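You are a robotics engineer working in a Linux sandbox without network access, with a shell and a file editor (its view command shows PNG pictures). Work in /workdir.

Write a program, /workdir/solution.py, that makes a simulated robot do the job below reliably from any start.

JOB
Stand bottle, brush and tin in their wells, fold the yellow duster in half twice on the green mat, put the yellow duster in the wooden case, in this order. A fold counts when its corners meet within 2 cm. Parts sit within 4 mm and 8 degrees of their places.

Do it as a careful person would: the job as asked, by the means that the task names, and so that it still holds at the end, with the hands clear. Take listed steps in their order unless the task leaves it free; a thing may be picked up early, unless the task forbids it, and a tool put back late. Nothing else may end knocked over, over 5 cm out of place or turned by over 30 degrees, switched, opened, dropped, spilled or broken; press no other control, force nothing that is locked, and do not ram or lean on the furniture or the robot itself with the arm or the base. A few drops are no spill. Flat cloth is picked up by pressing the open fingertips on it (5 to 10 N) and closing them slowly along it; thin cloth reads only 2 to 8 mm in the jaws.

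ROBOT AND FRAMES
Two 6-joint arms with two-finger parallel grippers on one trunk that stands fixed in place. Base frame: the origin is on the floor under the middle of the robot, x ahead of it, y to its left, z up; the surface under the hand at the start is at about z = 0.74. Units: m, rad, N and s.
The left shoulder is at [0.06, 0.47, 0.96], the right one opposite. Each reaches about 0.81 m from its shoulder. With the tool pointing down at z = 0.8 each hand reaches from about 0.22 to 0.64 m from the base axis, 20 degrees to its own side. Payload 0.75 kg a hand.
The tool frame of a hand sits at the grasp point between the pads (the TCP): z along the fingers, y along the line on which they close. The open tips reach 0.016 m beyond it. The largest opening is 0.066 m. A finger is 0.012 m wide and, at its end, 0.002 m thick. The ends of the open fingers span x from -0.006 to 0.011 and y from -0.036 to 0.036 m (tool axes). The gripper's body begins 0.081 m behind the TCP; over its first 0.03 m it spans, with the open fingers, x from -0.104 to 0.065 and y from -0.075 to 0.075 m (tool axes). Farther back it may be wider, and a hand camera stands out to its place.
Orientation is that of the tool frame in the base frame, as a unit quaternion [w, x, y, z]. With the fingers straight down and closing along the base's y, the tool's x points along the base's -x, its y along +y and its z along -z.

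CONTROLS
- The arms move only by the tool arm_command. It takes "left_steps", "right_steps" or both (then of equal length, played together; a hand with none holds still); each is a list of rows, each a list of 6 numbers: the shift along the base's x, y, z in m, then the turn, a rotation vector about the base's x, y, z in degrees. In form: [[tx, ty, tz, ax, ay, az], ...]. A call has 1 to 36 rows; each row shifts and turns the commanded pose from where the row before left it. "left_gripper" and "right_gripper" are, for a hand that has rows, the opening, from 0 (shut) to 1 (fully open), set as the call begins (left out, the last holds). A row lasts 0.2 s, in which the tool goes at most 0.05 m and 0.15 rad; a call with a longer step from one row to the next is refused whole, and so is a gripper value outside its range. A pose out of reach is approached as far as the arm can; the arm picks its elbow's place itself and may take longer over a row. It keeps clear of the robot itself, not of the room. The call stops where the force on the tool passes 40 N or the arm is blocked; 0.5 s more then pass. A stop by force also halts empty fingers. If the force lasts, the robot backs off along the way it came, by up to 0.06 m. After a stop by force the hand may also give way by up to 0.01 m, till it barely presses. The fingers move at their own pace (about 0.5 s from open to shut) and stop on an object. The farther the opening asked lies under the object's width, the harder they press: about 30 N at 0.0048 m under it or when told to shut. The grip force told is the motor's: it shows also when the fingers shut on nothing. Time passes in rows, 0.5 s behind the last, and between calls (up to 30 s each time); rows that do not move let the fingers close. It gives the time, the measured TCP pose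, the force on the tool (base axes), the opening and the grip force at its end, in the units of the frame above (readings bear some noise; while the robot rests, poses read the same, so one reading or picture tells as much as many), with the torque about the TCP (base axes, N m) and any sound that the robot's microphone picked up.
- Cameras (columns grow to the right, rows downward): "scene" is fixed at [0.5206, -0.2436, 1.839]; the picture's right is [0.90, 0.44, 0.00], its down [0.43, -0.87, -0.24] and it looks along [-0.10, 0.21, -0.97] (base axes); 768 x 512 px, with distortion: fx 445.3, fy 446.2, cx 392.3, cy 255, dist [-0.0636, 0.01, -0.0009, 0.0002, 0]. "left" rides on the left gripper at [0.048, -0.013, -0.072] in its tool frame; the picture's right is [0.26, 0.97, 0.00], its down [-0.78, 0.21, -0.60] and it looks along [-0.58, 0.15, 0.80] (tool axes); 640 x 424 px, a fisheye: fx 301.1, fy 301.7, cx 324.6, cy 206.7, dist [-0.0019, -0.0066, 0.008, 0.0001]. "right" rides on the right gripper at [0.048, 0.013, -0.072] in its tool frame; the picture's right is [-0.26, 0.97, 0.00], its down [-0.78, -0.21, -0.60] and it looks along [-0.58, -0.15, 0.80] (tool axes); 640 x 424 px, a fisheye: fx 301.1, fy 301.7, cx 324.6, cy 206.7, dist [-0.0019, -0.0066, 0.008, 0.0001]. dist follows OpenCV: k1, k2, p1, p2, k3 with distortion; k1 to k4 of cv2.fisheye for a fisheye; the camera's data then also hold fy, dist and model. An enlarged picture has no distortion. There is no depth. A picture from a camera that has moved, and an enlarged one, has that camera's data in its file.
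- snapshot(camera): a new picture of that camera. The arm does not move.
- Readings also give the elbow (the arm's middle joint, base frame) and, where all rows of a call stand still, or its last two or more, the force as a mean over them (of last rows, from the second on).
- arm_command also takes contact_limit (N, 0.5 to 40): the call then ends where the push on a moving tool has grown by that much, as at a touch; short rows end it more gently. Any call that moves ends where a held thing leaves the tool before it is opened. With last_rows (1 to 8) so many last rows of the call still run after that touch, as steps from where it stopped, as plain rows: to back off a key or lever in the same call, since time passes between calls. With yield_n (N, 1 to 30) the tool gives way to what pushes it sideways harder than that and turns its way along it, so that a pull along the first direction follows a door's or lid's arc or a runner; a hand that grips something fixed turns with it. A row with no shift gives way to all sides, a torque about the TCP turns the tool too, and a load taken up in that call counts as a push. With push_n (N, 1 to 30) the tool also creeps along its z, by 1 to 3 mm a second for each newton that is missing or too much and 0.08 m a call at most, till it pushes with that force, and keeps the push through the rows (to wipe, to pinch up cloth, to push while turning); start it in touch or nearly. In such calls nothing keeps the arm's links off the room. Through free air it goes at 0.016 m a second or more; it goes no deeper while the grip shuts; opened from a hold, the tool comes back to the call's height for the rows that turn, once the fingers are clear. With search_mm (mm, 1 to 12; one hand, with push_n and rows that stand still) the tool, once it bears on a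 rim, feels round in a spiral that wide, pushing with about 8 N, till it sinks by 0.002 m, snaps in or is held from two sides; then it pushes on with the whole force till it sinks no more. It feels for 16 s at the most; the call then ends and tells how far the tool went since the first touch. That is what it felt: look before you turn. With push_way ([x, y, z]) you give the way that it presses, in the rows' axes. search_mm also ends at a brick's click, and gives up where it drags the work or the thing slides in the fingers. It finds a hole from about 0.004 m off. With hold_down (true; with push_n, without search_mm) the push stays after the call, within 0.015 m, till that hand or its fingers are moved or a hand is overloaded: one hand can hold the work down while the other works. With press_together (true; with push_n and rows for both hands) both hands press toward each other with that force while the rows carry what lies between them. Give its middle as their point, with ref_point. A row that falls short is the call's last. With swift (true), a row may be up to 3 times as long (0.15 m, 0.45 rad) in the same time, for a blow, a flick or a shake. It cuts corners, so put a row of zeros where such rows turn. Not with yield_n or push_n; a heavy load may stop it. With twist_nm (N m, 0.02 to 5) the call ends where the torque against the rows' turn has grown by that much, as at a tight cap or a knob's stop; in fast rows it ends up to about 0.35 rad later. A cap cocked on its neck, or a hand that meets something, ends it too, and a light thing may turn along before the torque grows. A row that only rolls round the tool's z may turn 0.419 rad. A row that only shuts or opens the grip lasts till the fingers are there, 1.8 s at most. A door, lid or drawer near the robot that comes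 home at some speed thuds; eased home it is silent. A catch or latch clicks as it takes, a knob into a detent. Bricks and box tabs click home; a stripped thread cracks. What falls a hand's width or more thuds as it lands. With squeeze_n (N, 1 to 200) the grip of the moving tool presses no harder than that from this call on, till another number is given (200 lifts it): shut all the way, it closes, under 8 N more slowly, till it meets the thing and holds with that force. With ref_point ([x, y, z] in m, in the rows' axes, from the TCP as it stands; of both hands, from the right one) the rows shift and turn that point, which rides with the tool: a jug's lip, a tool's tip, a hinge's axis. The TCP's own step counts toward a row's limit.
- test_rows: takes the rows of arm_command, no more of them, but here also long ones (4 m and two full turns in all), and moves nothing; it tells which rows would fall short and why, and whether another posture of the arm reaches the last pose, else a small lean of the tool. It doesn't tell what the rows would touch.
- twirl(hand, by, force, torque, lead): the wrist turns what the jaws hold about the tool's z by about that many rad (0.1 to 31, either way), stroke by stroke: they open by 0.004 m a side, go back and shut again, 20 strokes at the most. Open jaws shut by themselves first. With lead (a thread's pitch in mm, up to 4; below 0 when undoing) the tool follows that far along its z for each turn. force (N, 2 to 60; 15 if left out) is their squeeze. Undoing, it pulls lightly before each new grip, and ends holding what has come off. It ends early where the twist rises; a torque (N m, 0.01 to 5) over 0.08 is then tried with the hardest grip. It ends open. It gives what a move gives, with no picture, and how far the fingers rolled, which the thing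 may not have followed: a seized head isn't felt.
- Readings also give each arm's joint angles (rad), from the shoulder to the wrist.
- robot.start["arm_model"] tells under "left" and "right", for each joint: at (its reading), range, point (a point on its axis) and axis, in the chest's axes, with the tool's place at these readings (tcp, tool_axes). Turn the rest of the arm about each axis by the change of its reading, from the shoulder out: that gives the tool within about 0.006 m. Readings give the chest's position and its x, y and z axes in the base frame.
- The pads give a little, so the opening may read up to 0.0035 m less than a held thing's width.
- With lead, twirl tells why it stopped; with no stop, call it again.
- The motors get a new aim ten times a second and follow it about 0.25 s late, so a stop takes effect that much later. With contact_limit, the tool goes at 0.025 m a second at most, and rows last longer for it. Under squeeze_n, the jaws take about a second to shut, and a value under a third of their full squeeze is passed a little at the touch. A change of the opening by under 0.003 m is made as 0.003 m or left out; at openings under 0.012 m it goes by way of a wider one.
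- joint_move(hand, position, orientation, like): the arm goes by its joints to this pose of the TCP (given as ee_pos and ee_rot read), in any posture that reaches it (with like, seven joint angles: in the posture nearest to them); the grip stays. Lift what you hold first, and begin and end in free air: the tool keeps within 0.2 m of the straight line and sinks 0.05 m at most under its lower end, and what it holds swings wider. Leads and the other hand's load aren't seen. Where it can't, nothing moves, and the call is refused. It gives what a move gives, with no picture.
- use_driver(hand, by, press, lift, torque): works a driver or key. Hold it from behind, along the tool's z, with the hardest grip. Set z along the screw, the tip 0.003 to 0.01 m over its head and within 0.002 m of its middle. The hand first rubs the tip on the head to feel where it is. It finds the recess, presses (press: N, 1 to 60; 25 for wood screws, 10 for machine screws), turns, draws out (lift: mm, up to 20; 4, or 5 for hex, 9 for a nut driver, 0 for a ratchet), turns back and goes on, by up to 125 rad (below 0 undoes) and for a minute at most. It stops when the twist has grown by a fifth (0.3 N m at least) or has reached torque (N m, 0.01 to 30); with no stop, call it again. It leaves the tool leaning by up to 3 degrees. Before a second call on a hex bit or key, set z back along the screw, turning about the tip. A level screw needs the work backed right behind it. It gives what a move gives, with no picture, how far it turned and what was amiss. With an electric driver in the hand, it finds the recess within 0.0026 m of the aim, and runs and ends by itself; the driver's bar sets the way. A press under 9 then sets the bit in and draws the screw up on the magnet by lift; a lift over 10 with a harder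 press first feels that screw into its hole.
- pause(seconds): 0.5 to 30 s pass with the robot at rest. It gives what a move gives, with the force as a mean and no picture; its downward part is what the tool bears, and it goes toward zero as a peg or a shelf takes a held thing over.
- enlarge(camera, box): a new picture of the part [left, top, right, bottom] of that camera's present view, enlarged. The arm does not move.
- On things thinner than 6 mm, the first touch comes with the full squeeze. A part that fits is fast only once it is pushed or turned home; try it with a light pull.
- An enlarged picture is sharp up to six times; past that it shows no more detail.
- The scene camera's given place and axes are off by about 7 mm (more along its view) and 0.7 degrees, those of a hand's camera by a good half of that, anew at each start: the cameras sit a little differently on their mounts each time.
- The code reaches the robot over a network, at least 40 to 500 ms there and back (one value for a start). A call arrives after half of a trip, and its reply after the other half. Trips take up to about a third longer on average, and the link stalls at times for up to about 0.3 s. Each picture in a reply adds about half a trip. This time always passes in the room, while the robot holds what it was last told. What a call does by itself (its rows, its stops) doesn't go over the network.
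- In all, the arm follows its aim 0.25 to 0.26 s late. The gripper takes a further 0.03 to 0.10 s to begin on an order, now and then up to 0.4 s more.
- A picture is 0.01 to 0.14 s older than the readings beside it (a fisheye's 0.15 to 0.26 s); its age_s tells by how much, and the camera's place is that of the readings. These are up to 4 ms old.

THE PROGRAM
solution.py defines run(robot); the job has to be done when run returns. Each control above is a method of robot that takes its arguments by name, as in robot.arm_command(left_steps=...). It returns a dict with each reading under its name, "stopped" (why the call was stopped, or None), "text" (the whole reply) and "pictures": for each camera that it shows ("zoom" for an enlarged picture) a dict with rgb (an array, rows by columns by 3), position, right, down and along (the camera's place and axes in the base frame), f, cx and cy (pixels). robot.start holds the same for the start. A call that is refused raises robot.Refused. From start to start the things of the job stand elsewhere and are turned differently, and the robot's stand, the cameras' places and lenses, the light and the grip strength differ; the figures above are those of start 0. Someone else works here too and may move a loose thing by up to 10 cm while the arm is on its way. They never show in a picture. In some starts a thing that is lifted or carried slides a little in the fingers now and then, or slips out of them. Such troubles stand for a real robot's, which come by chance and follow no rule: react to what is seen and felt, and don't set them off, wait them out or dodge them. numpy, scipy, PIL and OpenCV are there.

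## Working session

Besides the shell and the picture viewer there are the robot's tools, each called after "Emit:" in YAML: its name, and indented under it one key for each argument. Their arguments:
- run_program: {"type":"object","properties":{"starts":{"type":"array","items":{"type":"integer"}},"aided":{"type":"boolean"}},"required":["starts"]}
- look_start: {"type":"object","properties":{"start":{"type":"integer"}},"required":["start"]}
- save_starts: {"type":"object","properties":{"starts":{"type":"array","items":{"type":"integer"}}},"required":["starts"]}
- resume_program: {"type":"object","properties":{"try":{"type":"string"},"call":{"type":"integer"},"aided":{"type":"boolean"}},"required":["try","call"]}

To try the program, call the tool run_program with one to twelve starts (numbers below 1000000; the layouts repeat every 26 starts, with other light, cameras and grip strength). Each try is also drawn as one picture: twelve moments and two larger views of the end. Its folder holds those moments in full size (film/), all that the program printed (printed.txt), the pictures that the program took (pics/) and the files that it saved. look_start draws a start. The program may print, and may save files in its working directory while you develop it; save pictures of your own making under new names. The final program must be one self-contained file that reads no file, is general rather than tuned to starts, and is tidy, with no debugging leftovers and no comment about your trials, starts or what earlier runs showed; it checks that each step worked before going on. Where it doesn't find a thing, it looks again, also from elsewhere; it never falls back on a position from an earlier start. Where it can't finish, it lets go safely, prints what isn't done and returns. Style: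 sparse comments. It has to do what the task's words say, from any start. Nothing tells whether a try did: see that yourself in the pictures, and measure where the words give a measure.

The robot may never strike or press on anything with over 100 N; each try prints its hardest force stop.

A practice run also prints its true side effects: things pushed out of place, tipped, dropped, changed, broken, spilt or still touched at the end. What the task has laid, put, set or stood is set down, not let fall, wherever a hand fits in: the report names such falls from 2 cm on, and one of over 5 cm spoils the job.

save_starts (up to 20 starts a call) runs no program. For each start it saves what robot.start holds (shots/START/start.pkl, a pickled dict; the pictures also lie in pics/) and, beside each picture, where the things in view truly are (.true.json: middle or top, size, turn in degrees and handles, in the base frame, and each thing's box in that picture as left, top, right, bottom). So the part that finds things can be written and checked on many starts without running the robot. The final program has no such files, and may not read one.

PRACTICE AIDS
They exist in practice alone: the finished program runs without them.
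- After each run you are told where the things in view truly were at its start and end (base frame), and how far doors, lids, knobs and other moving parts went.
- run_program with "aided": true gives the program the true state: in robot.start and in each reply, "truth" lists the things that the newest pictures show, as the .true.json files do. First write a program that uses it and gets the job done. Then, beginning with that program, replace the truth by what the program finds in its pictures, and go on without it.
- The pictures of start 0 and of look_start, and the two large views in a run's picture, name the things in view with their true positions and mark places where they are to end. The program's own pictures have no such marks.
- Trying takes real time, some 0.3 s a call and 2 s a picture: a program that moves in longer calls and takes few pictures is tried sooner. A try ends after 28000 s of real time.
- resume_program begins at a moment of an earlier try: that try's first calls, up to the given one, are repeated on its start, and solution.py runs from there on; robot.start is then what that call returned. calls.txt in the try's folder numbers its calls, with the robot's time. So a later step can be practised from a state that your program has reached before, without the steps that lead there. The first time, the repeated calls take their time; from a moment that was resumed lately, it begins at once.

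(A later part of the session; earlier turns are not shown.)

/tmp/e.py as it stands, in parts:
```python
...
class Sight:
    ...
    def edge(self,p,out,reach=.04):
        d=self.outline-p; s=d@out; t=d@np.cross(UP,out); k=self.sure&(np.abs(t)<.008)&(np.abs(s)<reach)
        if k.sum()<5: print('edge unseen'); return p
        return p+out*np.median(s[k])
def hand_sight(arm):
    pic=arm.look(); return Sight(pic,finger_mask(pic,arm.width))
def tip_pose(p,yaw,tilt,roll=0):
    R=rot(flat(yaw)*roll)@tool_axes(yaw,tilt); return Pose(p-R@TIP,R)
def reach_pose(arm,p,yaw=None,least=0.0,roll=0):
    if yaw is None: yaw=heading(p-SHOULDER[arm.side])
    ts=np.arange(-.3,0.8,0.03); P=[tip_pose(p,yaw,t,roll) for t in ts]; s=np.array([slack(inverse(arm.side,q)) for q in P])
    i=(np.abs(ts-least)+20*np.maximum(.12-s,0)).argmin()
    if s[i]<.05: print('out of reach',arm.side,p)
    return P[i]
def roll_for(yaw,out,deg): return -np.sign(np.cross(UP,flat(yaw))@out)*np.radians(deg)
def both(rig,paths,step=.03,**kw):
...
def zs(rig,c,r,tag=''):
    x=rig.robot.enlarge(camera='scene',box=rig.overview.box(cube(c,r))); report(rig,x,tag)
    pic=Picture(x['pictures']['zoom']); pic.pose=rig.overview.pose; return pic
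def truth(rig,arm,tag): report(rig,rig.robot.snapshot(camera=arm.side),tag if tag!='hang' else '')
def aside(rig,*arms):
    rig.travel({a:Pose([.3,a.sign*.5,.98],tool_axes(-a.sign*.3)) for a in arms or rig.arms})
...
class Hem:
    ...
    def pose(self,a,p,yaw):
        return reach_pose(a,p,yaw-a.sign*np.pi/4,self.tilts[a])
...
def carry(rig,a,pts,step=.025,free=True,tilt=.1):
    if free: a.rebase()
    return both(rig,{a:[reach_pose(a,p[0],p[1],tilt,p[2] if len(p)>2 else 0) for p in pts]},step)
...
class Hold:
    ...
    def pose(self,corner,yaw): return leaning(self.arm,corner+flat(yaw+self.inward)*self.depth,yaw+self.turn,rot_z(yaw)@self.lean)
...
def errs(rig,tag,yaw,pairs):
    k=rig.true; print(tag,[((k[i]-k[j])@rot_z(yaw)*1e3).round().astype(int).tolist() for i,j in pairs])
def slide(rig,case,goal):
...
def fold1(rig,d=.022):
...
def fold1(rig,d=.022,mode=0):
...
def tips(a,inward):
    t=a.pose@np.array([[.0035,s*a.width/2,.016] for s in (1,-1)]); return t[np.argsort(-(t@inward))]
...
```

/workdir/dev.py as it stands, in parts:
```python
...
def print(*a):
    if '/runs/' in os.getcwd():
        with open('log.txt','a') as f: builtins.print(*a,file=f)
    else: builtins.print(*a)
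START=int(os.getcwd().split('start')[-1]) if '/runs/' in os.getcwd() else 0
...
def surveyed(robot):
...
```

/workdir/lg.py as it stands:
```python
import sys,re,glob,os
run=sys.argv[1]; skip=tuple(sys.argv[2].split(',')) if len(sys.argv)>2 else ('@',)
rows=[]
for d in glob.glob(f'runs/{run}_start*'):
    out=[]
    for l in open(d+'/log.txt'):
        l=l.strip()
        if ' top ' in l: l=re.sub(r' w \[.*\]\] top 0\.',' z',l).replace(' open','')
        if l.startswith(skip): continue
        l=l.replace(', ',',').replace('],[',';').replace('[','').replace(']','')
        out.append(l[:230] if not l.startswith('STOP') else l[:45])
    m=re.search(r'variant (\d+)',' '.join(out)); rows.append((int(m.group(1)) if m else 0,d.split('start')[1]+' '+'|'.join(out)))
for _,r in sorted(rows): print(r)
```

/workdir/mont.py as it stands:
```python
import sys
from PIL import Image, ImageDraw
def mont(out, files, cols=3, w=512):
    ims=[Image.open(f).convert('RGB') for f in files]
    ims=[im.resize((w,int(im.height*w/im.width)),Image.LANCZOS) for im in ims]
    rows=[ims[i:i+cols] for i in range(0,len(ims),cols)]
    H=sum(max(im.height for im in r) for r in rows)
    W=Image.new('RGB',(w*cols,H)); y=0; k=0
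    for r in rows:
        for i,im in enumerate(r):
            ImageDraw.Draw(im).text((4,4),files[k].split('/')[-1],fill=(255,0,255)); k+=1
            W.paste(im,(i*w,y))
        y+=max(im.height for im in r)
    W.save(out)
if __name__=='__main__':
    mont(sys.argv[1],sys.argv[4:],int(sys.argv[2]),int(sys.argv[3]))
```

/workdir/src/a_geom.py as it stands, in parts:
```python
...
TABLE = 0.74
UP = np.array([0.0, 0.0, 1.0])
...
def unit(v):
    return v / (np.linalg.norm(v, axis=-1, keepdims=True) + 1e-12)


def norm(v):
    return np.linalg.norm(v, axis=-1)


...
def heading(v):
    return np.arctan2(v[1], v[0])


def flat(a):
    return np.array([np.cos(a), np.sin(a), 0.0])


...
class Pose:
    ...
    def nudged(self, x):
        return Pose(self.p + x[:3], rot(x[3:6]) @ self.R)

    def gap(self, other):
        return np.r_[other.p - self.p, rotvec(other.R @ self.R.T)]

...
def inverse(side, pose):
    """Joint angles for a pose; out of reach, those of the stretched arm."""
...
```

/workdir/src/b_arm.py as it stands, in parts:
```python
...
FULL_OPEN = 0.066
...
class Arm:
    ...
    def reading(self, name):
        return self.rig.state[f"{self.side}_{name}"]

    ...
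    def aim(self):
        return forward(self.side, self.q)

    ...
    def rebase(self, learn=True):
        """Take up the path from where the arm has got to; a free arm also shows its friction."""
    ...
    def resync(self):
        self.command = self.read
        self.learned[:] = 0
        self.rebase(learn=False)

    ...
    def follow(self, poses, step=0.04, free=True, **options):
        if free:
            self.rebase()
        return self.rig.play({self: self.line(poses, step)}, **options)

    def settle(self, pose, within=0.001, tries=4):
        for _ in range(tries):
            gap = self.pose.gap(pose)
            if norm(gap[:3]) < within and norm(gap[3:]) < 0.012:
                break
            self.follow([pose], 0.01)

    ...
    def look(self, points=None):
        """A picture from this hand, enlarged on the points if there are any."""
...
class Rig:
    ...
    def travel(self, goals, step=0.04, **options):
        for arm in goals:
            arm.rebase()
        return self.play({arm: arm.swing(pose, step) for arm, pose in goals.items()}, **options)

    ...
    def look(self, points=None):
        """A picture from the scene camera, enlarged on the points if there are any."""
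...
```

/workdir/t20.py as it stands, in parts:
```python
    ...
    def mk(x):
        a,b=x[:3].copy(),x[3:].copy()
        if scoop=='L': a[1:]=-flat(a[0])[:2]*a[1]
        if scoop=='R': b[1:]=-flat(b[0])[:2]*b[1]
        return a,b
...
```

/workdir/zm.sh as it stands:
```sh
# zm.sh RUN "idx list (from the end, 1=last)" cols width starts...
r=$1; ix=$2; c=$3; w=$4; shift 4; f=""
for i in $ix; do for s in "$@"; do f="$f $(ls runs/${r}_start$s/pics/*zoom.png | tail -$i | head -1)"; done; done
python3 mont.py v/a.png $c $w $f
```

View /workdir/v/a.png

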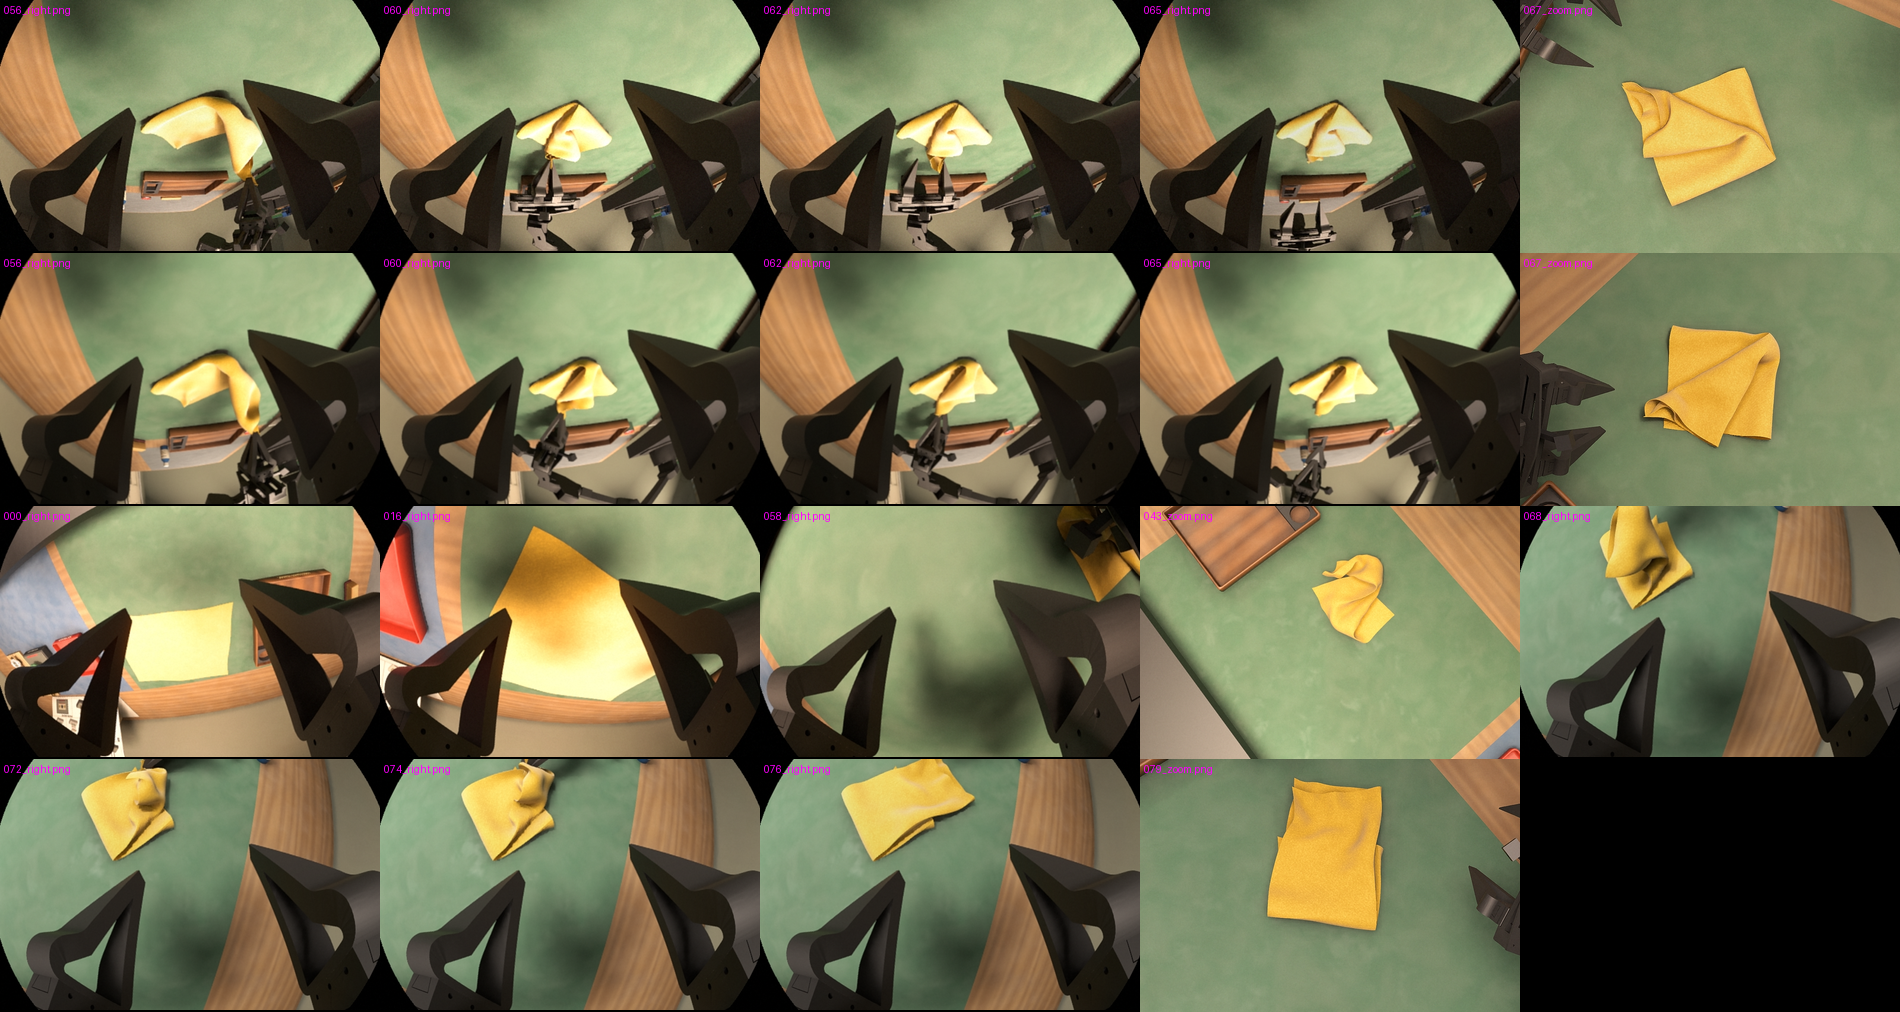

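```bash
cd /workdir; cat e23.py; python3 lg.py 031 "out,w ,tip,FOLD1" | cut -c1-620; ./zm.sh 031 "1" 6 300 $(ls -d runs/031_start* | sed 's/.*start//')
```

```text
def run(robot):
    rig,case=surveyed(robot); L,R=rig.arms
    V=[2,8,10,3,13,22,28,34,36,29,39,48].index(START)
    depth=[.004,.01][V//6]; roll=[0,3,6][V%3]; inner=[.032,.048][V//3%2]; print('variant',V,depth,roll,inner)
    home=np.array([.46,.33,TABLE]); slide(rig,case,home); aside(rig)
    T,v,s,y,o=fold1(rig,.022,0,.003,0); lat=.04
    s=unit(T([0,3])-T([1,2])); v=np.cross(s,UP); h=heading(v); E=T([1,2])+v*lat
    rig.travel({L:reach_pose(L,E+s*.02,h)+UP*.05,R:tip_pose(E+v*.18+UP*.06,heading(-v),.45)},grips={L:.06,R:.066},rest=1); R.follow([R.aim-UP*.035],rest=1)
    E=hand_sight(L).edge(E,-s); cut=(T([1,2])-E)@s; cam=R.look(); c=E+s*.022+UP*.012
    box=cam.box(np.array([c+s*a*.045+UP*b*.025 for a in(-1,1) for b in(-1,1)]))
    p=step_take(rig,L,E,s,h,.006,inner,depth,roll,depth*.8,lambda:robot.enlarge(camera='right',box=box))
    R.follow([R.aim+UP*.06]); aside(rig,R)
    flip2(rig,T,p,E,s,v,lat,inner,cut)
    low_drag(rig,T,-s,v,home,.008,.055)
2 variant 0 0.004 0 0.032|e1 -2,-6,3;5,5,2|take 32,-6 z3.1 r-0.2 F5,8 / 31,-1 z3.1 r-0.2 F0,8 / 30,5 z3.2 r-0.4 F-3,9 / 29,12 z3.1 r-0.3 F0,7 / 28,16 z3.3 r-0.5 F-4,9 / 28,22 z3.2 r-0.6 F-6,8 / 28,26 z2.9 r-0.6 F-6,8 0.0017|lift -6,2,3;26,-21,33|held -7,4,3;-54,-24,43;-111,48,2|FOLD2 z774 0.35 AD 8 BC 101 max 135|e2 -6,5,2;-36,7,17;-126,50,2
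8 variant 1 0.004 3 0.032|e1 10,2,3;5,11,2|take 32,-6 z-0.1 r3.0 F1,6 / 27,-4 z-0.0 r2.8 F-3,7 / 24,-2 z-0.0 r2.6 F-8,10 / 28,10 z0.4 r2.6 F-8,6 / 32,19 z1.1 r2.4 F-6,5 / 34,28 z1.2 r2.6 F-4,4 / 33,31 z1.3 r2.7 F-5,6 0.0018|lift -16,18,1;3,-14,5|held -11,20,1;-42,-31,23;-35,-12,12|FOLD2 z773 0.3 AD 22 BC 51 max 54|e2 -12,19,1;30,-14,9;-20,-6,5
10 variant 2 0.004 6 0.032|e1 -3,-6,4;1,4,3|STOP stopped in row 3 (left hand): the held t|take 30,-7 z3.5 r5.6 F-10,9 / 28,-4 z3.4 r5.4 F-16,7 / 23,-3 z3.3 r4.9 F-18,5 / 24,5 z3.3 r4.6 F-15,4 / 31,18 z4.2 r5.4 F-2,-2 / 27,21 z4.5 r5.3 F-12,-1 / 25,24 z4.7 r5.3 F-13,-1 0.0016|lift -7,3,4;10,3,35|held -7,6,3;-19,3,23;-147,62,0|FOLD2 z768 0.37 AD 9 BC 147 max 159|e2 -7,6,3;-15,-1,13;-147,62,0
3 variant 3 0.004 0 0.048|STOP stopped in row 3 (right hand): the held |e1 2,14,-9;-67,168,1|STOP stopped in row 3 (left hand): the held t|take 46,-8 z2.3 r-0.4 F-8,10 / 43,-1 z2.6 r-0.4 F-12,9 / 43,7 z2.9 r-1.1 F-9,5 / 42,16 z2.7 r-1.1 F-15,5 / 44,26 z2.6 r-1.2 F-14,5 / 44,35 z3.1 r-1.5 F-1,-3 / 41,38 z3.1 r-1.3 F-5,-3 0.0026|lift 14,7,-14;166,75,1|held 29,7,-17;24,52,-16;-145,-23,-17|FOLD2 z788 0.34 AD 36 BC 193 max 202|e2 32,6,-15;3,76,-14;-168,-13,-15
13 variant 4 0.004 3 0.048|e1 9,5,2;-4,15,0|STOP stopped in row 2 (left hand): the held t|take 50,-4 z2.0 r3.1 F5,4 / 44,-2 z2.1 r2.2 F-2,4 / 39,3 z2.0 r1.9 F-14,4 / 43,16 z2.5 r2.2 F2,-1 / 38,22 z2.5 r2.0 F-9,0 / 43,33 z2.9 r1.9 F-9,0 / 43,40 z3.1 r2.0 F-10,0 0.0023|lift 5,-8,2;16,14,27|held 15,-8,2;-25,-13,43;-50,-17,15|FOLD2 z764 0.29 AD 16 BC 20 max 42|e2 14,-6,1;-1,-13,16;-19,-18,23|take -0.  0. -0.0 F 2.2 15.9 14.9 0.0021|29.0|z4 63,75,82,48|CASE z775 0.24 AD 20 BC 15 max 47|e3 15,-6,12;-15,5,18;-30,8,17
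22 variant 5 0.004 6 0.048|e1 -6,-8,2;5,5,10|take 43,-10 z4.6 r5.9 F-1,7 / 36,-9 z4.4 r5.3 F-11,6 / 29,-8 z4.1 r4.7 F-15,5 / 24,-4 z4.1 r4.2 F-19,3 / 28,11 z4.3 r4.2 F-19,2 / 51,41 z4.4 r5.0 F-11,0 / 51,49 z5.0 r5.3 F-8,2 0.0021|lift -7,7,2;-2,3,0|held -7,8,3;-33,-11,23;-48,-9,22|FOLD2 z776 0.29 AD 10 BC 16 max 36|e2 -7,8,1;-19,-14,9;-34,-9,7|take 3.1 1.9 2.0 F 2.7 9.4 8.9 0.0025|29.0|z4 77,75,70,55|CASE z78 0.27 AD 27 BC 16 max 37|e3 13,-3,23;-10,-11,21;-21,-10,9
28 variant 6 0.01 0 0.032|e1 -3,-4,5;9,7,3|take 30,-8 z3.5 r-0.3 F-8,11 / 30,-2 z3.8 r-0.8 F-12,10 / 29,4 z3.9 r-1.0 F-12,10 / 32,14 z3.6 r-0.8 F-11,9 / 32,20 z3.7 r-1.0 F-11,7 / 32,26 z3.6 r-0.7 F-6,6 / 31,29 z3.5 r-0.7 F-6,6 0.0019|lift -5,7,5;31,-31,25|held 10,3,4;-35,-31,32;-130,68,0|FOLD2 z777 0.38 AD 12 BC 158 max 160|e2 10,4,3;-3,-15,13;-135,70,0
34 variant 7 0.01 3 0.032|stall 0.0018,0.0598|retry right 0.0 -3.1,-1.5,4.4|stall 0.0425|e1 -4,-18,17;10,5,1|take 32,-5 z-0.9 r3.2 F-2,10 / 28,-4 z-0.5 r2.5 F-7,11 / 27,2 z-0.7 r2.5 F-8,8 / 31,13 z-0.3 r2.6 F-9,7 / 33,20 z0.0 r2.5 F-5,8 / 35,29 z0.0 r2.7 F-6,7 / 35,33 z0.3 r2.8 F-5,8 0.0022|lift -18,7,16;8,-3,-6|held -14,8,6;-27,-15,41;-35,-10,46|FOLD2 z774 0.28 AD 23 BC 34 max 49|e2 -19,13,0;17,-19,12;8,13,3|STOP stopped in row 1 (left hand): the force |stall 0.0565|take 1.7 1.1 1.3 F 2.6 12.7 0.2 0.0022|25.0|z4 5,82,84,1|CASE z781 0.41 AD 26 BC 17 max 229|e3 18,-18,5;212,85,13;205,100,14
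36 variant 8 0.01 6 0.032|e1 -3,-8,4;1,6,3|STOP stopped in row 3 (left hand): the held t|take 30,-6 z1.7 r6.1 F-1,14 / 26,-6 z1.6 r5.3 F-12,10 / 20,-6 z1.6 r4.5 F-17,6 / 18,-4 z1.6 r4.2 F-22,4 / 37,27 z2.5 r5.0 F-7,-1 / 36,29 z3.3 r5.1 F-4,-4 / 30,28 z5.9 r5.0 F0,-3 0.0016|lift -6,7,3;19,-18,49|held -5,8,2;-33,-18,42;-191,52,0|FOLD2 z773 0.38 AD 10 BC 193 max 198|e2 -5,8,3;-12,-18,12;-191,52,0
29 variant 9 0.01 0 0.048|e1 9,3,2;6,12,10|take 48,-6 z0.3 r-0.0 F0,10 / 46,1 z0.5 r-0.3 F-2,13 / 45,9 z0.7 r-0.6 F-4,10 / 46,19 z0.9 r-0.4 F-4,8 / 46,29 z0.8 r-0.4 F-3,8 / 46,37 z0.8 r-0.5 F-5,9 / 44,42 z0.5 r-0.6 F-5,8 0.0023|lift 4,-8,3;30,-21,19|held 1,-5,3;-57,-27,32;-153,55,0|FOLD2 z77 0.39 AD 6 BC 182 max 182|e2 5,-3,0;12,-9,12;-164,36,0
39 variant 10 0.01 3 0.048|e1 0,0,3;-4,8,4|STOP stopped in row 3 (left hand): the held t|take 48,-5 z1.3 r3.1 F0,13 / 42,-4 z1.4 r2.3 F-7,15 / 34,0 z1.4 r1.8 F-1,0 / 32,6 z1.8 r1.4 F-7,2 / 36,18 z2.0 r1.4 F-7,0 / 40,31 z2.0 r1.5 F-7,1 / 41,37 z2.3 r1.3 F-7,0 0.004|lift -5,9,1;-5,-7,22|held -1,9,2;-58,-16,25;-46,-9,11|FOLD2 z771 0.29 AD 10 BC 20 max 35|e2 0,10,1;20,-16,10;3,-14,18|STOP stopped in row 3 (left hand): the force |take 0.  0.1 0.3 F 2.3 15.2 2.8 0.0013|20.0|z4 64,75,86,1|CASE z803 0.3 AD 226 BC 52 max 227|e3 197,110,-19;205,97,-7;169,133,1
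48 variant 11 0.01 6 0.048|e1 -10,-14,2;-3,1,5|STOP stopped in row 3 (left hand): the held t|take 45,-8 z2.6 r6.0 F-3,12 / 39,-7 z2.3 r5.1 F-15,8 / 33,-4 z2.3 r4.1 F-20,4 / 34,6 z2.4 r3.9 F-21,3 / 37,19 z2.2 r4.2 F-20,5 / 53,44 z2.5 r4.6 F-8,-3 / 47,44 z4.8 r4.8 F-1,-4 0.0032|lift -12,13,1;-21,-2,5|held -8,12,1;-73,-9,26;-52,-12,22|FOLD2 z767 0.28 AD 17 BC 20 max 32|e2 -9,15,0;-14,-3,18;-30,-5,7|STOP stopped in row 1 (left hand): the force |stall 0.0594|take -0.6 -0.7 -0.3 F 2.1 12.7 0.3 0.0023|26.0|z4 76,98,89,66|CASE z813 0.24 AD 123 BC 29 max 123|e3 112,47,21;100,-9,-1;94,-12,27
```

```bash
cd /workdir; cat > cm.py <<'EOF'
def tip_points(R,width=0):
    return np.array([[x,s*width/2,.016] for x in (-.0015,.0085) for s in (-1,1)])@R.T
def on_tips(p,R,width=0):
    t=tip_points(R,width); return Pose(p-np.r_[t.mean(0)[:2],t[:,2].min()],R)
def touch_point(a,width=None):
    P=a.pose; t=tip_points(P.R,a.width if width is None else width); return P.p+np.r_[t.mean(0)[:2],t[:,2].min()]
def nudge(rig,gaps,n=2,rest=1,grips=None,**kw):
    gaps={a:np.r_[g,np.zeros(6-len(g))] for a,g in gaps.items()}
    n=max(n,int(max(max(norm(g[:3])/.04,norm(g[3:])/.12) for g in gaps.values()))+1)
    rows={a.side+'_steps':[list(map(float,np.r_[g[:3],np.degrees(g[3:])]/n))]*n+[[0]*6]*rest for a,g in gaps.items()}
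    kw.update({a.side+'_gripper':float(np.clip(w/FULL_OPEN,0,1)) for a,w in (grips or {}).items()})
    rig.state=rig.robot.arm_command(**rows,**kw)
    for a,g in gaps.items(): a.command=a.command.nudged(g); a.q=inverse(a.side,a.aim.nudged(g))
    if rig.state['stopped']:
        print('STOP',rig.state['stopped'][:70])
        for a in gaps: a.resync()
    return rig.state['stopped']
def land(rig,goals,depth,grips=None):
    for a in goals: a.rebase()
    both(rig,{a:[P+UP*.035,P+UP*.014] for a,P in goals.items()},grips=grips)
    for a in goals: a.rebase()
    both(rig,{a:[P+UP*.012,P+UP*.004] for a,P in goals.items()},.004)
    for a in goals: a.rebase()
    f0={a:a.reading('force')[2] for a in goals}
    nudge(rig,{a:a.pose.gap(P-UP*depth) for a,P in goals.items()},3,2)
    return [round(a.reading('force')[2]-f0[a]) for a in goals]
def lift_off(rig,arms,z=.05):
    for a in arms: a.q=a.joints
    both(rig,{a:[a.aim+UP*.004,a.aim+UP*.012] for a in arms},.004); both(rig,{a:[a.aim+UP*z] for a in arms},.02)
def press_drag(rig,goals,moves,depth):
    F=land(rig,goals,depth,{a:0 for a in goals}); end={a:a.pose.p+moves[a] for a in goals}; z=[round((touch_point(a)[2]-TABLE)*1e3,1) for a in goals]; n=0
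    for n in range(5):
        left={a:(end[a]-a.pose.p)*[1,1,0] for a in goals}
        if max(map(norm,left.values()))<.0015: break
        nudge(rig,left,3,1)
    print('pd F',F,'z',z,n,[round(norm((end[a]-a.pose.p)[:2])*1e3) for a in goals])
def gaps(rig,tag,s,pairs):
    truth(rig,rig.left,''); errs(rig,tag,heading(s),pairs)
EOF
cat > e25.py <<'EOF'
def run(robot):
    rig,case=surveyed(robot); L,R=rig.arms
    V=[2,8,10,3,13,22,28,34,36,29,39,48].index(START)
    roll=[2.5,4,6][V%3]; depth=[.002,.005][V//3%2]; op=[.066,.056][V//6]; print('variant',V,roll,depth,op)
    home=np.array([.44,.37,TABLE]); slide(rig,case,home); aside(rig)
    T,v,s,y,o=fold1(rig,.022,0,.003,0); q=np.pi/4; pairs=[(0,3),(1,2)]
    s=unit(T(3)-T(2)); v=np.cross(s,UP); y=heading(v); errs(rig,'a',heading(s),pairs)
    if norm(T(1)-T(2))>.05: return
    H=[Hold(L,0,-q,-q,[-.1,.1],.04),Hold(R,0,q,q,[-.1,-.1],.04)]
    for it in range(2):
        G={h.arm:on_tips(T(i)+flat(y+h.inward)*.04+UP*.003,h.pose(T(i),y).R) for h,i in zip(H,(0,1))}
        rig.travel({a:P+UP*.05 for a,P in G.items()},grips={L:.066,R:.066},rest=1); L.look(); R.look(); k0=rig.true
        press_drag(rig,G,{L:T(3)-s*.008-T(0),R:T(2)-s*.006-T(1)},.004); gaps(rig,'in',s,pairs); lift_off(rig,[L,R]); gaps(rig,'b',s,pairs)
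        print('bottom',((rig.true-k0)[[3,2],:2]*1e3).round().astype(int).tolist())
    lat=.045; outer=.005; E=max(T(0),T(3),key=lambda p:p@s); E=E+v*(lat+(T(3)-E)@v); h=heading(v)
    pin=on_tips(T(2)+s*.05+v*lat+UP*.003,reach_pose(R,T(2)+s*.05+v*lat,heading(s),.2).R)
    rig.travel({L:reach_pose(L,E-s*.02,h)+UP*.05,R:pin+UP*.04},grips={L:op,R:0},rest=1); E=hand_sight(L).edge(E,s); cut=(E-T(3))@s
    F=land(rig,{R:pin},.007)
    p=E-s*(op/2-outer); P=on_tips(p,reach_pose(L,p,h,0,roll_for(h,s,roll)).R,op); F+=land(rig,{L:P},depth); t0=tips(L,-s)
    for _ in range(3):
        nudge(rig,{L:np.zeros(3)},7,0,{L:0},squeeze_n=30)
        if L.width<.01: break
    print('take F',F,((t0-E)@s*1e3).round(),((t0[:,2]-TABLE)*1e3).round(1),round((touch_point(L)-E)@s*1e3),L.width); gaps(rig,'c',s,pairs)
    L.resync(); carry(rig,L,[(p+UP*.015,h)],.008,False,0); lift_off(rig,[R]); gaps(rig,'lift',s,pairs)
    rig.travel({R:tip_pose(T(2)+v*.19+s*.03+UP*.1,heading(-v),.3)},grips={R:.066})
    b=T(2)+v*(lat-.006)+s*(op/2-outer-cut-.012); r=(p-b)@s/2
    P=[(p+(b-p)*(1-np.cos(t*np.pi))/2+UP*(.014+(r-.03)*np.sin(t*np.pi)),h) for t in np.linspace(0,1,9)[1:]]
    carry(rig,L,P,.015,True,0); L.settle(reach_pose(L,*P[-1]),.002,2); all4=[(1,2),(0,2),(3,2)]; gaps(rig,'held',-s,all4); R.look()
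    L.follow([L.aim-s*.03],.008,grips={L:.066}); R.look(); L.follow([L.aim-s*.02+UP*.008,L.aim-s*.04+UP*.05],.01); aside(rig)
    zs(rig,T(2)+(v+s)*.06,[.11,.11,0],'FOLD2'); errs(rig,'e2',heading(-s),all4)
EOF
cat > bx.sh <<'EOF'
cd /workdir; cat cl2.py cl3.py cl4.py cl5.py cl6.py cl7.py cl8.py cl9.py cm.py "$@" > /tmp/e.py && ./mk.sh /tmp/e.py
EOF
chmod +x bx.sh; ./bx.sh e25.py
```

```text
(no output)
```

Emit:
run_program:
  starts: [2,8,10,3,13,22,28,34,36,29,39,48]
  aided: true

```text
start 2: the program ran to its end; ended at 124 s after 83 calls; force stops 0; side effects: rc cloth is still touched; picture: runs/033_start2/film.png
truly, at the start (base frame, m): fluid bottle middle [0.62, 0.411, 0.782], turned -1.0 degrees; record brush middle [0.516, 0.405, 0.759], turned -2.0 degrees; putty tin middle [0.314, 0.382, 0.757], turned -145.0 degrees; yellow duster middle [0.555, -0.097, 0.74], its own corners [[0.384, 0.004, 0.741], [0.474, -0.271, 0.741], [0.717, -0.196, 0.741], [0.627, 0.078, 0.743]], 100% lying open; green mat top [0.435, 0.07, 0.74], turned 90.0 degrees; wooden case top [0.496, 0.21, 0.745], turned -90.0 degrees
truly, at the end (base frame, m): fluid bottle middle [0.62, 0.411, 0.782], turned -1.0 degrees; record brush middle [0.473, 0.489, 0.759], turned 0.0 degrees; putty tin middle [0.289, 0.394, 0.757], turned -107.0 degrees; yellow duster middle [0.389, -0.069, 0.745], its own corners [[0.294, -0.075, 0.754], [0.313, -0.06, 0.741], [0.314, -0.064, 0.74], [0.308, -0.06, 0.759]], 30% lying open; green mat top [0.435, 0.07, 0.74], turned 90.0 degrees; wooden case top [0.41, 0.369, 0.745], turned -90.0 degrees; scrap tray middle [0.49, -0.4, 0.752], turned -90.0 degrees; green wafer middle [0.475, -0.6, 0.795], turned -90.0 degrees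; selector base middle [0.475, -0.6, 0.8], turned -90.0 degrees; switch spacer middle [0.475, -0.632, 0.807], turned -90.0 degrees; burnt wafer middle [0.61, -0.61, 0.743], turned -98.0 degrees

start 8: the program ran to its end; ended at 128 s after 85 calls; force stops 0; side effects: rc cloth is still touched; picture: runs/033_start8/film.png
truly, at the start (base frame, m): fluid bottle middle [0.702, 0.256, 0.782], turned 22.0 degrees; record brush middle [0.578, 0.409, 0.759], turned -168.0 degrees; putty tin middle [0.467, 0.426, 0.757], turned 88.0 degrees; yellow duster middle [0.501, -0.119, 0.74], its own corners [[0.337, -0.006, 0.741], [0.408, -0.287, 0.741], [0.655, -0.23, 0.741], [0.584, 0.051, 0.743]], 100% lying open; green mat top [0.435, 0.07, 0.74], turned 90.0 degrees; wooden case top [0.496, 0.21, 0.745], turned -90.0 degrees; wooden case middle [0.525, 0.21, 0.755], turned -90.0 degrees
truly, at the end (base frame, m): fluid bottle middle [0.702, 0.256, 0.782], turned 22.0 degrees; record brush middle [0.547, 0.48, 0.759], turned 178.0 degrees; putty tin middle [0.453, 0.487, 0.757], turned 43.0 degrees; yellow duster middle [0.396, -0.079, 0.747], its own corners [[0.317, -0.07, 0.753], [0.316, -0.087, 0.742], [0.31, -0.095, 0.741], [0.346, -0.062, 0.772]], 28% lying open; green mat top [0.435, 0.07, 0.74], turned 90.0 degrees; wooden case top [0.41, 0.363, 0.745], turned -92.0 degrees; scrap tray middle [0.49, -0.4, 0.752], turned -90.0 degrees; green wafer middle [0.475, -0.6, 0.795], turned -90.0 degrees; selector base middle [0.475, -0.6, 0.8], turned -90.0 degrees

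start 10: the program ran to its end; ended at 137 s after 83 calls; force stops 0; side effects: rc cloth is still touched; picture: runs/033_start10/film.png
truly, at the start (base frame, m): fluid bottle middle [0.644, 0.43, 0.782], turned 54.0 degrees; record brush middle [0.479, 0.422, 0.759], turned 15.0 degrees; putty tin middle [0.575, 0.385, 0.757], turned -39.0 degrees; yellow duster middle [0.55, -0.104, 0.74], its own corners [[0.44, 0.063, 0.741], [0.401, -0.224, 0.741], [0.651, -0.264, 0.741], [0.691, 0.022, 0.743]], 100% lying open; green mat top [0.435, 0.07, 0.74], turned 90.0 degrees; wooden case top [0.496, 0.21, 0.745], turned -90.0 degrees; wooden case middle [0.525, 0.21, 0.755], turned -90.0 degrees
truly, at the end (base frame, m): fluid bottle middle [0.644, 0.43, 0.782], turned 54.0 degrees; record brush middle [0.454, 0.477, 0.759], turned -1.0 degrees; putty tin middle [0.557, 0.48, 0.757], turned -121.0 degrees; yellow duster middle [0.4, -0.06, 0.747], its own corners [[0.302, -0.069, 0.744], [0.3, -0.076, 0.741], [0.301, -0.082, 0.741], [0.395, 0.056, 0.743]], 35% lying open; green mat top [0.435, 0.07, 0.74], turned 90.0 degrees; wooden case top [0.411, 0.358, 0.745], turned -91.0 degrees; scrap tray middle [0.49, -0.4, 0.752], turned -90.0 degrees; switch spacer middle [0.475, -0.568, 0.807], turned -90.0 degrees; switch spacer middle [0.475, -0.568, 0.783], turned -90.0 degrees; green wafer middle [0.475, -0.6, 0.795], turned -90.0 degrees; selector base middle [0.475, -0.6, 0.8], turned -90.0 degrees; switch spacer middle [0.475, -0.632, 0.807], turned -90.0 degrees; burnt wafer middle [0.61, -0.61, 0.743], turned -98.0 degrees

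start 3: the program ran to its end; ended at 149 s after 85 calls; force stops 0; side effects: none; picture: runs/033_start3/film.png
truly, at the start (base frame, m): fluid bottle middle [0.598, 0.371, 0.782], turned 158.0 degrees; record brush middle [0.685, 0.352, 0.759], turned 141.0 degrees; putty tin middle [0.308, 0.308, 0.757], turned 151.0 degrees; yellow duster middle [0.498, -0.175, 0.74], its own corners [[0.372, -0.02, 0.741], [0.362, -0.309, 0.741], [0.615, -0.323, 0.741], [0.625, -0.035, 0.743]], 100% lying open; green mat top [0.435, 0.02, 0.74], turned 90.0 degrees; wooden case top [0.496, 0.16, 0.745], turned -90.0 degrees
truly, at the end (base frame, m): fluid bottle middle [0.585, 0.463, 0.782], turned 60.0 degrees; record brush middle [0.685, 0.352, 0.759], turned 141.0 degrees; putty tin middle [0.285, 0.319, 0.757], turned -178.0 degrees; yellow duster middle [0.389, -0.072, 0.746], its own corners [[0.285, -0.081, 0.749], [0.316, -0.056, 0.742], [0.31, -0.064, 0.741], [0.301, -0.066, 0.758]], 30% lying open; green mat top [0.435, 0.02, 0.74], turned 90.0 degrees; wooden case top [0.406, 0.361, 0.745], turned -91.0 degrees; switch spacer middle [0.475, -0.618, 0.807], turned -90.0 degrees; switch spacer middle [0.475, -0.618, 0.783], turned -90.0 degrees; green wafer middle [0.475, -0.65, 0.795], turned -90.0 degrees; switch spacer middle [0.475, -0.682, 0.807], turned -90.0 degrees; scrap tray middle [0.49, -0.45, 0.752], turned -90.0 degrees; wooden case middle [0.435, 0.361, 0.755], turned -91.0 degrees; selector base middle [0.475, -0.65, 0.8], turned -90.0 degrees; burnt wafer middle [0.61, -0.66, 0.743], turned -98.0 degrees; new wafer middle [0.45, -0.845, 0.765], turned -90.0 degrees

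start 13: the program ran to its end; ended at 159 s after 85 calls; force stops 0; side effects: rc cloth is still touched; picture: runs/033_start13/film.png
truly, at the start (base frame, m): fluid bottle middle [0.661, 0.303, 0.782], turned -94.0 degrees; record brush middle [0.467, 0.367, 0.759], turned -27.0 degrees; putty tin middle [0.346, 0.286, 0.757], turned -169.0 degrees; yellow duster middle [0.499, -0.167, 0.74], its own corners [[0.367, -0.018, 0.741], [0.369, -0.307, 0.741], [0.622, -0.31, 0.741], [0.62, -0.021, 0.743]], 100% lying open; green mat top [0.435, 0.02, 0.74], turned 90.0 degrees; wooden case top [0.496, 0.16, 0.745], turned -90.0 degrees; wooden case middle [0.525, 0.16, 0.755], turned -90.0 degrees
truly, at the end (base frame, m): fluid bottle middle [0.661, 0.303, 0.782], turned -94.0 degrees; record brush middle [0.418, 0.511, 0.759], turned -23.0 degrees; putty tin middle [0.289, 0.314, 0.757], turned -82.0 degrees; yellow duster middle [0.401, -0.056, 0.746], its own corners [[0.307, -0.077, 0.761], [0.306, -0.076, 0.741], [0.307, -0.078, 0.74], [0.388, 0.066, 0.745]], 36% lying open; green mat top [0.435, 0.02, 0.74], turned 90.0 degrees; wooden case top [0.41, 0.364, 0.745], turned -90.0 degrees; scrap tray middle [0.49, -0.45, 0.752], turned -90.0 degrees; switch spacer middle [0.475, -0.618, 0.807], turned -90.0 degrees; switch spacer middle [0.475, -0.618, 0.783], turned -90.0 degrees; green wafer middle [0.475, -0.65, 0.795], turned -90.0 degrees; selector base middle [0.475, -0.65, 0.8], turned -90.0 degrees

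start 22: the program ran to its end; ended at 131 s after 84 calls; force stops 0; side effects: none; picture: runs/033_start22/film.png
truly, at the start (base frame, m): fluid bottle middle [0.701, 0.239, 0.782], turned -169.0 degrees; record brush middle [0.372, 0.361, 0.759], turned 133.0 degrees; putty tin middle [0.455, 0.34, 0.757], turned 44.0 degrees; yellow duster middle [0.549, -0.145, 0.74], its own corners [[0.435, 0.018, 0.741], [0.403, -0.27, 0.741], [0.655, -0.303, 0.741], [0.686, -0.015, 0.743]], 100% lying open; green mat top [0.435, 0.02, 0.74], turned 90.0 degrees; wooden case top [0.496, 0.16, 0.745], turned -90.0 degrees; wooden case middle [0.525, 0.16, 0.755], turned -90.0 degrees
truly, at the end (base frame, m): fluid bottle middle [0.701, 0.239, 0.782], turned -169.0 degrees; record brush middle [0.312, 0.499, 0.759], turned 159.0 degrees; putty tin middle [0.408, 0.515, 0.757], turned 1.0 degrees; yellow duster middle [0.408, -0.082, 0.746], its own corners [[0.309, -0.114, 0.742], [0.315, -0.097, 0.742], [0.311, -0.097, 0.741], [0.398, 0.042, 0.743]], 36% lying open; green mat top [0.435, 0.02, 0.74], turned 90.0 degrees; wooden case top [0.413, 0.364, 0.745], turned -91.0 degrees; scrap tray middle [0.49, -0.45, 0.752], turned -90.0 degrees; selector base middle [0.475, -0.65, 0.8], turned -90.0 degrees; wooden case middle [0.442, 0.364, 0.755], turned -91.0 degrees; burnt wafer middle [0.61, -0.66, 0.743], turned -98.0 degrees; new wafer middle [0.45, -0.845, 0.765], turned -90.0 degrees

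start 28: the program ran to its end; ended at 136 s after 84 calls; force stops 0; side effects: none; picture: runs/033_start28/film.png
truly, at the start (base frame, m): fluid bottle middle [0.62, 0.411, 0.782], turned -1.0 degrees; record brush middle [0.516, 0.405, 0.759], turned -2.0 degrees; putty tin middle [0.314, 0.382, 0.757], turned -145.0 degrees; yellow duster middle [0.555, -0.097, 0.74], its own corners [[0.384, 0.004, 0.741], [0.474, -0.27, 0.741], [0.717, -0.196, 0.741], [0.627, 0.078, 0.743]], 100% lying open; green mat top [0.435, 0.07, 0.74], turned 90.0 degrees; wooden case top [0.496, 0.21, 0.745], turned -90.0 degrees; wooden case middle [0.525, 0.21, 0.755], turned -90.0 degrees
truly, at the end (base frame, m): fluid bottle middle [0.62, 0.411, 0.782], turned -1.0 degrees; record brush middle [0.475, 0.49, 0.759], turned 0.0 degrees; putty tin middle [0.287, 0.395, 0.757], turned -103.0 degrees; yellow duster middle [0.386, -0.068, 0.748], its own corners [[0.284, -0.081, 0.741], [0.307, -0.073, 0.741], [0.309, -0.073, 0.741], [0.329, -0.065, 0.773]], 28% lying open; green mat top [0.435, 0.07, 0.74], turned 90.0 degrees; wooden case top [0.408, 0.37, 0.745], turned -90.0 degrees; switch spacer middle [0.475, -0.568, 0.807], turned -90.0 degrees; switch spacer middle [0.475, -0.568, 0.783], turned -90.0 degrees; green wafer middle [0.475, -0.6, 0.795], turned -90.0 degrees; switch spacer middle [0.475, -0.632, 0.807], turned -90.0 degrees; switch spacer middle [0.475, -0.632, 0.783], turned -90.0 degrees; selector base middle [0.475, -0.6, 0.8], turned -90.0 degrees; wooden case middle [0.437, 0.37, 0.755], turned -90.0 degrees; scrap tray middle [0.49, -0.4, 0.752], turned -90.0 degrees; new wafer middle [0.45, -0.795, 0.765], turned -90.0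 degrees; burnt wafer middle [0.61, -0.61, 0.743], turned -98.0 degrees

start 34: the program ran to its end; ended at 128 s after 85 calls; force stops 0; side effects: none; picture: runs/033_start34/film.png
truly, at the start (base frame, m): fluid bottle middle [0.702, 0.256, 0.782], turned 22.0 degrees; record brush middle [0.578, 0.409, 0.759], turned -168.0 degrees; putty tin middle [0.467, 0.426, 0.757], turned 88.0 degrees; yellow duster middle [0.501, -0.119, 0.74], its own corners [[0.337, -0.006, 0.741], [0.408, -0.287, 0.741], [0.655, -0.23, 0.741], [0.584, 0.051, 0.743]], 100% lying open; green mat top [0.435, 0.07, 0.74], turned 90.0 degrees; wooden case top [0.496, 0.21, 0.745], turned -90.0 degrees; wooden case middle [0.525, 0.21, 0.755], turned -90.0 degrees
truly, at the end (base frame, m): fluid bottle middle [0.702, 0.256, 0.782], turned 22.0 degrees; record brush middle [0.547, 0.479, 0.759], turned 179.0 degrees; putty tin middle [0.456, 0.486, 0.757], turned 47.0 degrees; yellow duster middle [0.379, -0.079, 0.747], its own corners [[0.276, -0.122, 0.749], [0.313, -0.054, 0.741], [0.305, -0.07, 0.741], [0.294, -0.09, 0.753]], 30% lying open; green mat top [0.435, 0.07, 0.74], turned 90.0 degrees; wooden case top [0.414, 0.363, 0.745], turned -91.0 degrees; switch spacer middle [0.475, -0.568, 0.807], turned -90.0 degrees; switch spacer middle [0.475, -0.568, 0.783], turned -90.0 degrees; green wafer middle [0.475, -0.6, 0.795], turned -90.0 degrees; selector base middle [0.475, -0.6, 0.8], turned -90.0 degrees; wooden case middle [0.443, 0.362, 0.755], turned -91.0 degrees; scrap tray middle [0.49, -0.4, 0.752], turned -90.0 degrees; new wafer middle [0.45, -0.795, 0.765], turned -90.0 degrees; burnt wafer middle [0.61, -0.61, 0.743], turned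 -98.0 degrees; parking board middle [0.55, -0.795, 0.751], turned -90.0 degrees

start 36: the program ran to its end; ended at 142 s after 85 calls; force stops 0; side effects: rc cloth is still touched; picture: runs/033_start36/film.png
truly, at the start (base frame, m): fluid bottle middle [0.644, 0.43, 0.782], turned 54.0 degrees; record brush middle [0.479, 0.422, 0.759], turned 15.0 degrees; putty tin middle [0.575, 0.385, 0.757], turned -39.0 degrees; yellow duster middle [0.55, -0.104, 0.74], its own corners [[0.44, 0.063, 0.741], [0.401, -0.224, 0.741], [0.651, -0.264, 0.741], [0.691, 0.022, 0.743]], 100% lying open; green mat top [0.435, 0.07, 0.74], turned 90.0 degrees; wooden case top [0.496, 0.21, 0.745], turned -90.0 degrees; wooden case middle [0.525, 0.21, 0.755], turned -90.0 degrees
truly, at the end (base frame, m): fluid bottle middle [0.644, 0.43, 0.782], turned 54.0 degrees; record brush middle [0.455, 0.478, 0.759], turned -2.0 degrees; putty tin middle [0.556, 0.48, 0.757], turned -122.0 degrees; yellow duster middle [0.395, -0.072, 0.745], its own corners [[0.307, -0.092, 0.743], [0.3, -0.098, 0.741], [0.298, -0.1, 0.741], [0.369, 0.05, 0.743]], 37% lying open; green mat top [0.435, 0.07, 0.74], turned 90.0 degrees; wooden case top [0.409, 0.359, 0.745], turned -92.0 degrees; scrap tray middle [0.49, -0.4, 0.752], turned -90.0 degrees; selector base middle [0.475, -0.6, 0.8], turned -90.0 degrees; burnt wafer middle [0.61, -0.61, 0.743], turned -98.0 degrees

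start 29: the program ran to its end; ended at 134 s after 82 calls; force stops 0; side effects: none; picture: runs/033_start29/film.png
truly, at the start (base frame, m): fluid bottle middle [0.598, 0.371, 0.782], turned 158.0 degrees; record brush middle [0.685, 0.352, 0.759], turned 141.0 degrees; putty tin middle [0.308, 0.308, 0.757], turned 151.0 degrees; yellow duster middle [0.498, -0.175, 0.74], its own corners [[0.372, -0.02, 0.741], [0.362, -0.309, 0.741], [0.615, -0.323, 0.741], [0.625, -0.035, 0.743]], 100% lying open; green mat top [0.435, 0.02, 0.74], turned 90.0 degrees; wooden case top [0.496, 0.16, 0.745], turned -90.0 degrees
truly, at the end (base frame, m): fluid bottle middle [0.586, 0.456, 0.782], turned 70.0 degrees; record brush middle [0.685, 0.352, 0.759], turned 141.0 degrees; putty tin middle [0.285, 0.317, 0.757], turned 178.0 degrees; yellow duster middle [0.384, -0.088, 0.745], its own corners [[0.279, -0.099, 0.748], [0.304, -0.077, 0.741], [0.314, -0.082, 0.741], [0.294, -0.108, 0.757]], 29% lying open; green mat top [0.435, 0.02, 0.74], turned 90.0 degrees; wooden case top [0.406, 0.365, 0.745], turned -90.0 degrees; switch spacer middle [0.475, -0.618, 0.807], turned -90.0 degrees; switch spacer middle [0.475, -0.618, 0.783], turned -90.0 degrees; green wafer middle [0.475, -0.65, 0.795], turned -90.0 degrees; wooden case middle [0.435, 0.365, 0.755], turned -90.0 degrees; switch spacer middle [0.475, -0.682, 0.807], turned -90.0 degrees; scrap tray middle [0.49, -0.45, 0.752], turned -90.0 degrees; selector base middle [0.475, -0.65, 0.8], turned -90.0 degrees; burnt wafer middle [0.61, -0.66, 0.743], turned -98.0 degrees; new wafer middle [0.45, -0.845, 0.765], turned -90.0 degrees

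start 39: the program ran to its end; ended at 129 s after 85 calls; force stops 0; side effects: none; picture: runs/033_start39/film.png
truly, at the start (base frame, m): fluid bottle middle [0.661, 0.303, 0.782], turned -94.0 degrees; record brush middle [0.467, 0.367, 0.759], turned -27.0 degrees; putty tin middle [0.346, 0.286, 0.757], turned -169.0 degrees; yellow duster middle [0.499, -0.167, 0.74], its own corners [[0.367, -0.018, 0.741], [0.369, -0.307, 0.741], [0.622, -0.31, 0.741], [0.62, -0.021, 0.743]], 100% lying open; green mat top [0.435, 0.02, 0.74], turned 90.0 degrees; wooden case top [0.496, 0.16, 0.745], turned -90.0 degrees; wooden case middle [0.525, 0.16, 0.755], turned -90.0 degrees
truly, at the end (base frame, m): fluid bottle middle [0.661, 0.303, 0.782], turned -94.0 degrees; putty tin middle [0.287, 0.317, 0.757], turned -71.0 degrees; yellow duster middle [0.366, -0.046, 0.745], its own corners [[0.267, -0.026, 0.744], [0.307, -0.036, 0.741], [0.29, -0.036, 0.741], [0.281, -0.028, 0.754]], 28% lying open; green mat top [0.435, 0.02, 0.74], turned 90.0 degrees; wooden case top [0.408, 0.364, 0.745], turned -91.0 degrees; switch spacer middle [0.475, -0.618, 0.807], turned -90.0 degrees; switch spacer middle [0.475, -0.618, 0.783], turned -90.0 degrees; green wafer middle [0.475, -0.65, 0.795], turned -90.0 degrees; switch spacer middle [0.475, -0.682, 0.807], turned -90.0 degrees; wooden case middle [0.437, 0.363, 0.755], turned -91.0 degrees; scrap tray middle [0.49, -0.45, 0.752], turned -90.0 degrees; selector base middle [0.475, -0.65, 0.8], turned -90.0 degrees; burnt wafer middle [0.61, -0.66, 0.743], turned -98.0 degrees; new wafer middle [0.45, -0.845, 0.765], turned -90.0 degrees

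start 48: the program ran to its end; ended at 133 s after 86 calls; force stops 0; side effects: rc cloth is still touched; picture: runs/033_start48/film.png
truly, at the start (base frame, m): fluid bottle middle [0.701, 0.239, 0.782], turned -169.0 degrees; record brush middle [0.372, 0.361, 0.759], turned 133.0 degrees; putty tin middle [0.455, 0.34, 0.757], turned 44.0 degrees; yellow duster middle [0.549, -0.145, 0.74], its own corners [[0.435, 0.018, 0.741], [0.403, -0.27, 0.741], [0.655, -0.303, 0.741], [0.686, -0.015, 0.743]], 100% lying open; green mat top [0.435, 0.02, 0.74], turned 90.0 degrees; wooden case top [0.496, 0.16, 0.745], turned -90.0 degrees; wooden case middle [0.525, 0.16, 0.755], turned -90.0 degrees
truly, at the end (base frame, m): fluid bottle middle [0.701, 0.239, 0.782], turned -169.0 degrees; record brush middle [0.311, 0.508, 0.759], turned 138.0 degrees; putty tin middle [0.405, 0.514, 0.757], turned 10.0 degrees; yellow duster middle [0.389, -0.064, 0.747], its own corners [[0.284, -0.092, 0.741], [0.3, -0.07, 0.741], [0.298, -0.082, 0.741], [0.358, 0.045, 0.744]], 35% lying open; green mat top [0.435, 0.02, 0.74], turned 90.0 degrees; wooden case top [0.411, 0.364, 0.745], turned -91.0 degrees; scrap tray middle [0.49, -0.45, 0.752], turned -90.0 degrees; selector base middle [0.475, -0.65, 0.8], turned -90.0 degrees
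```

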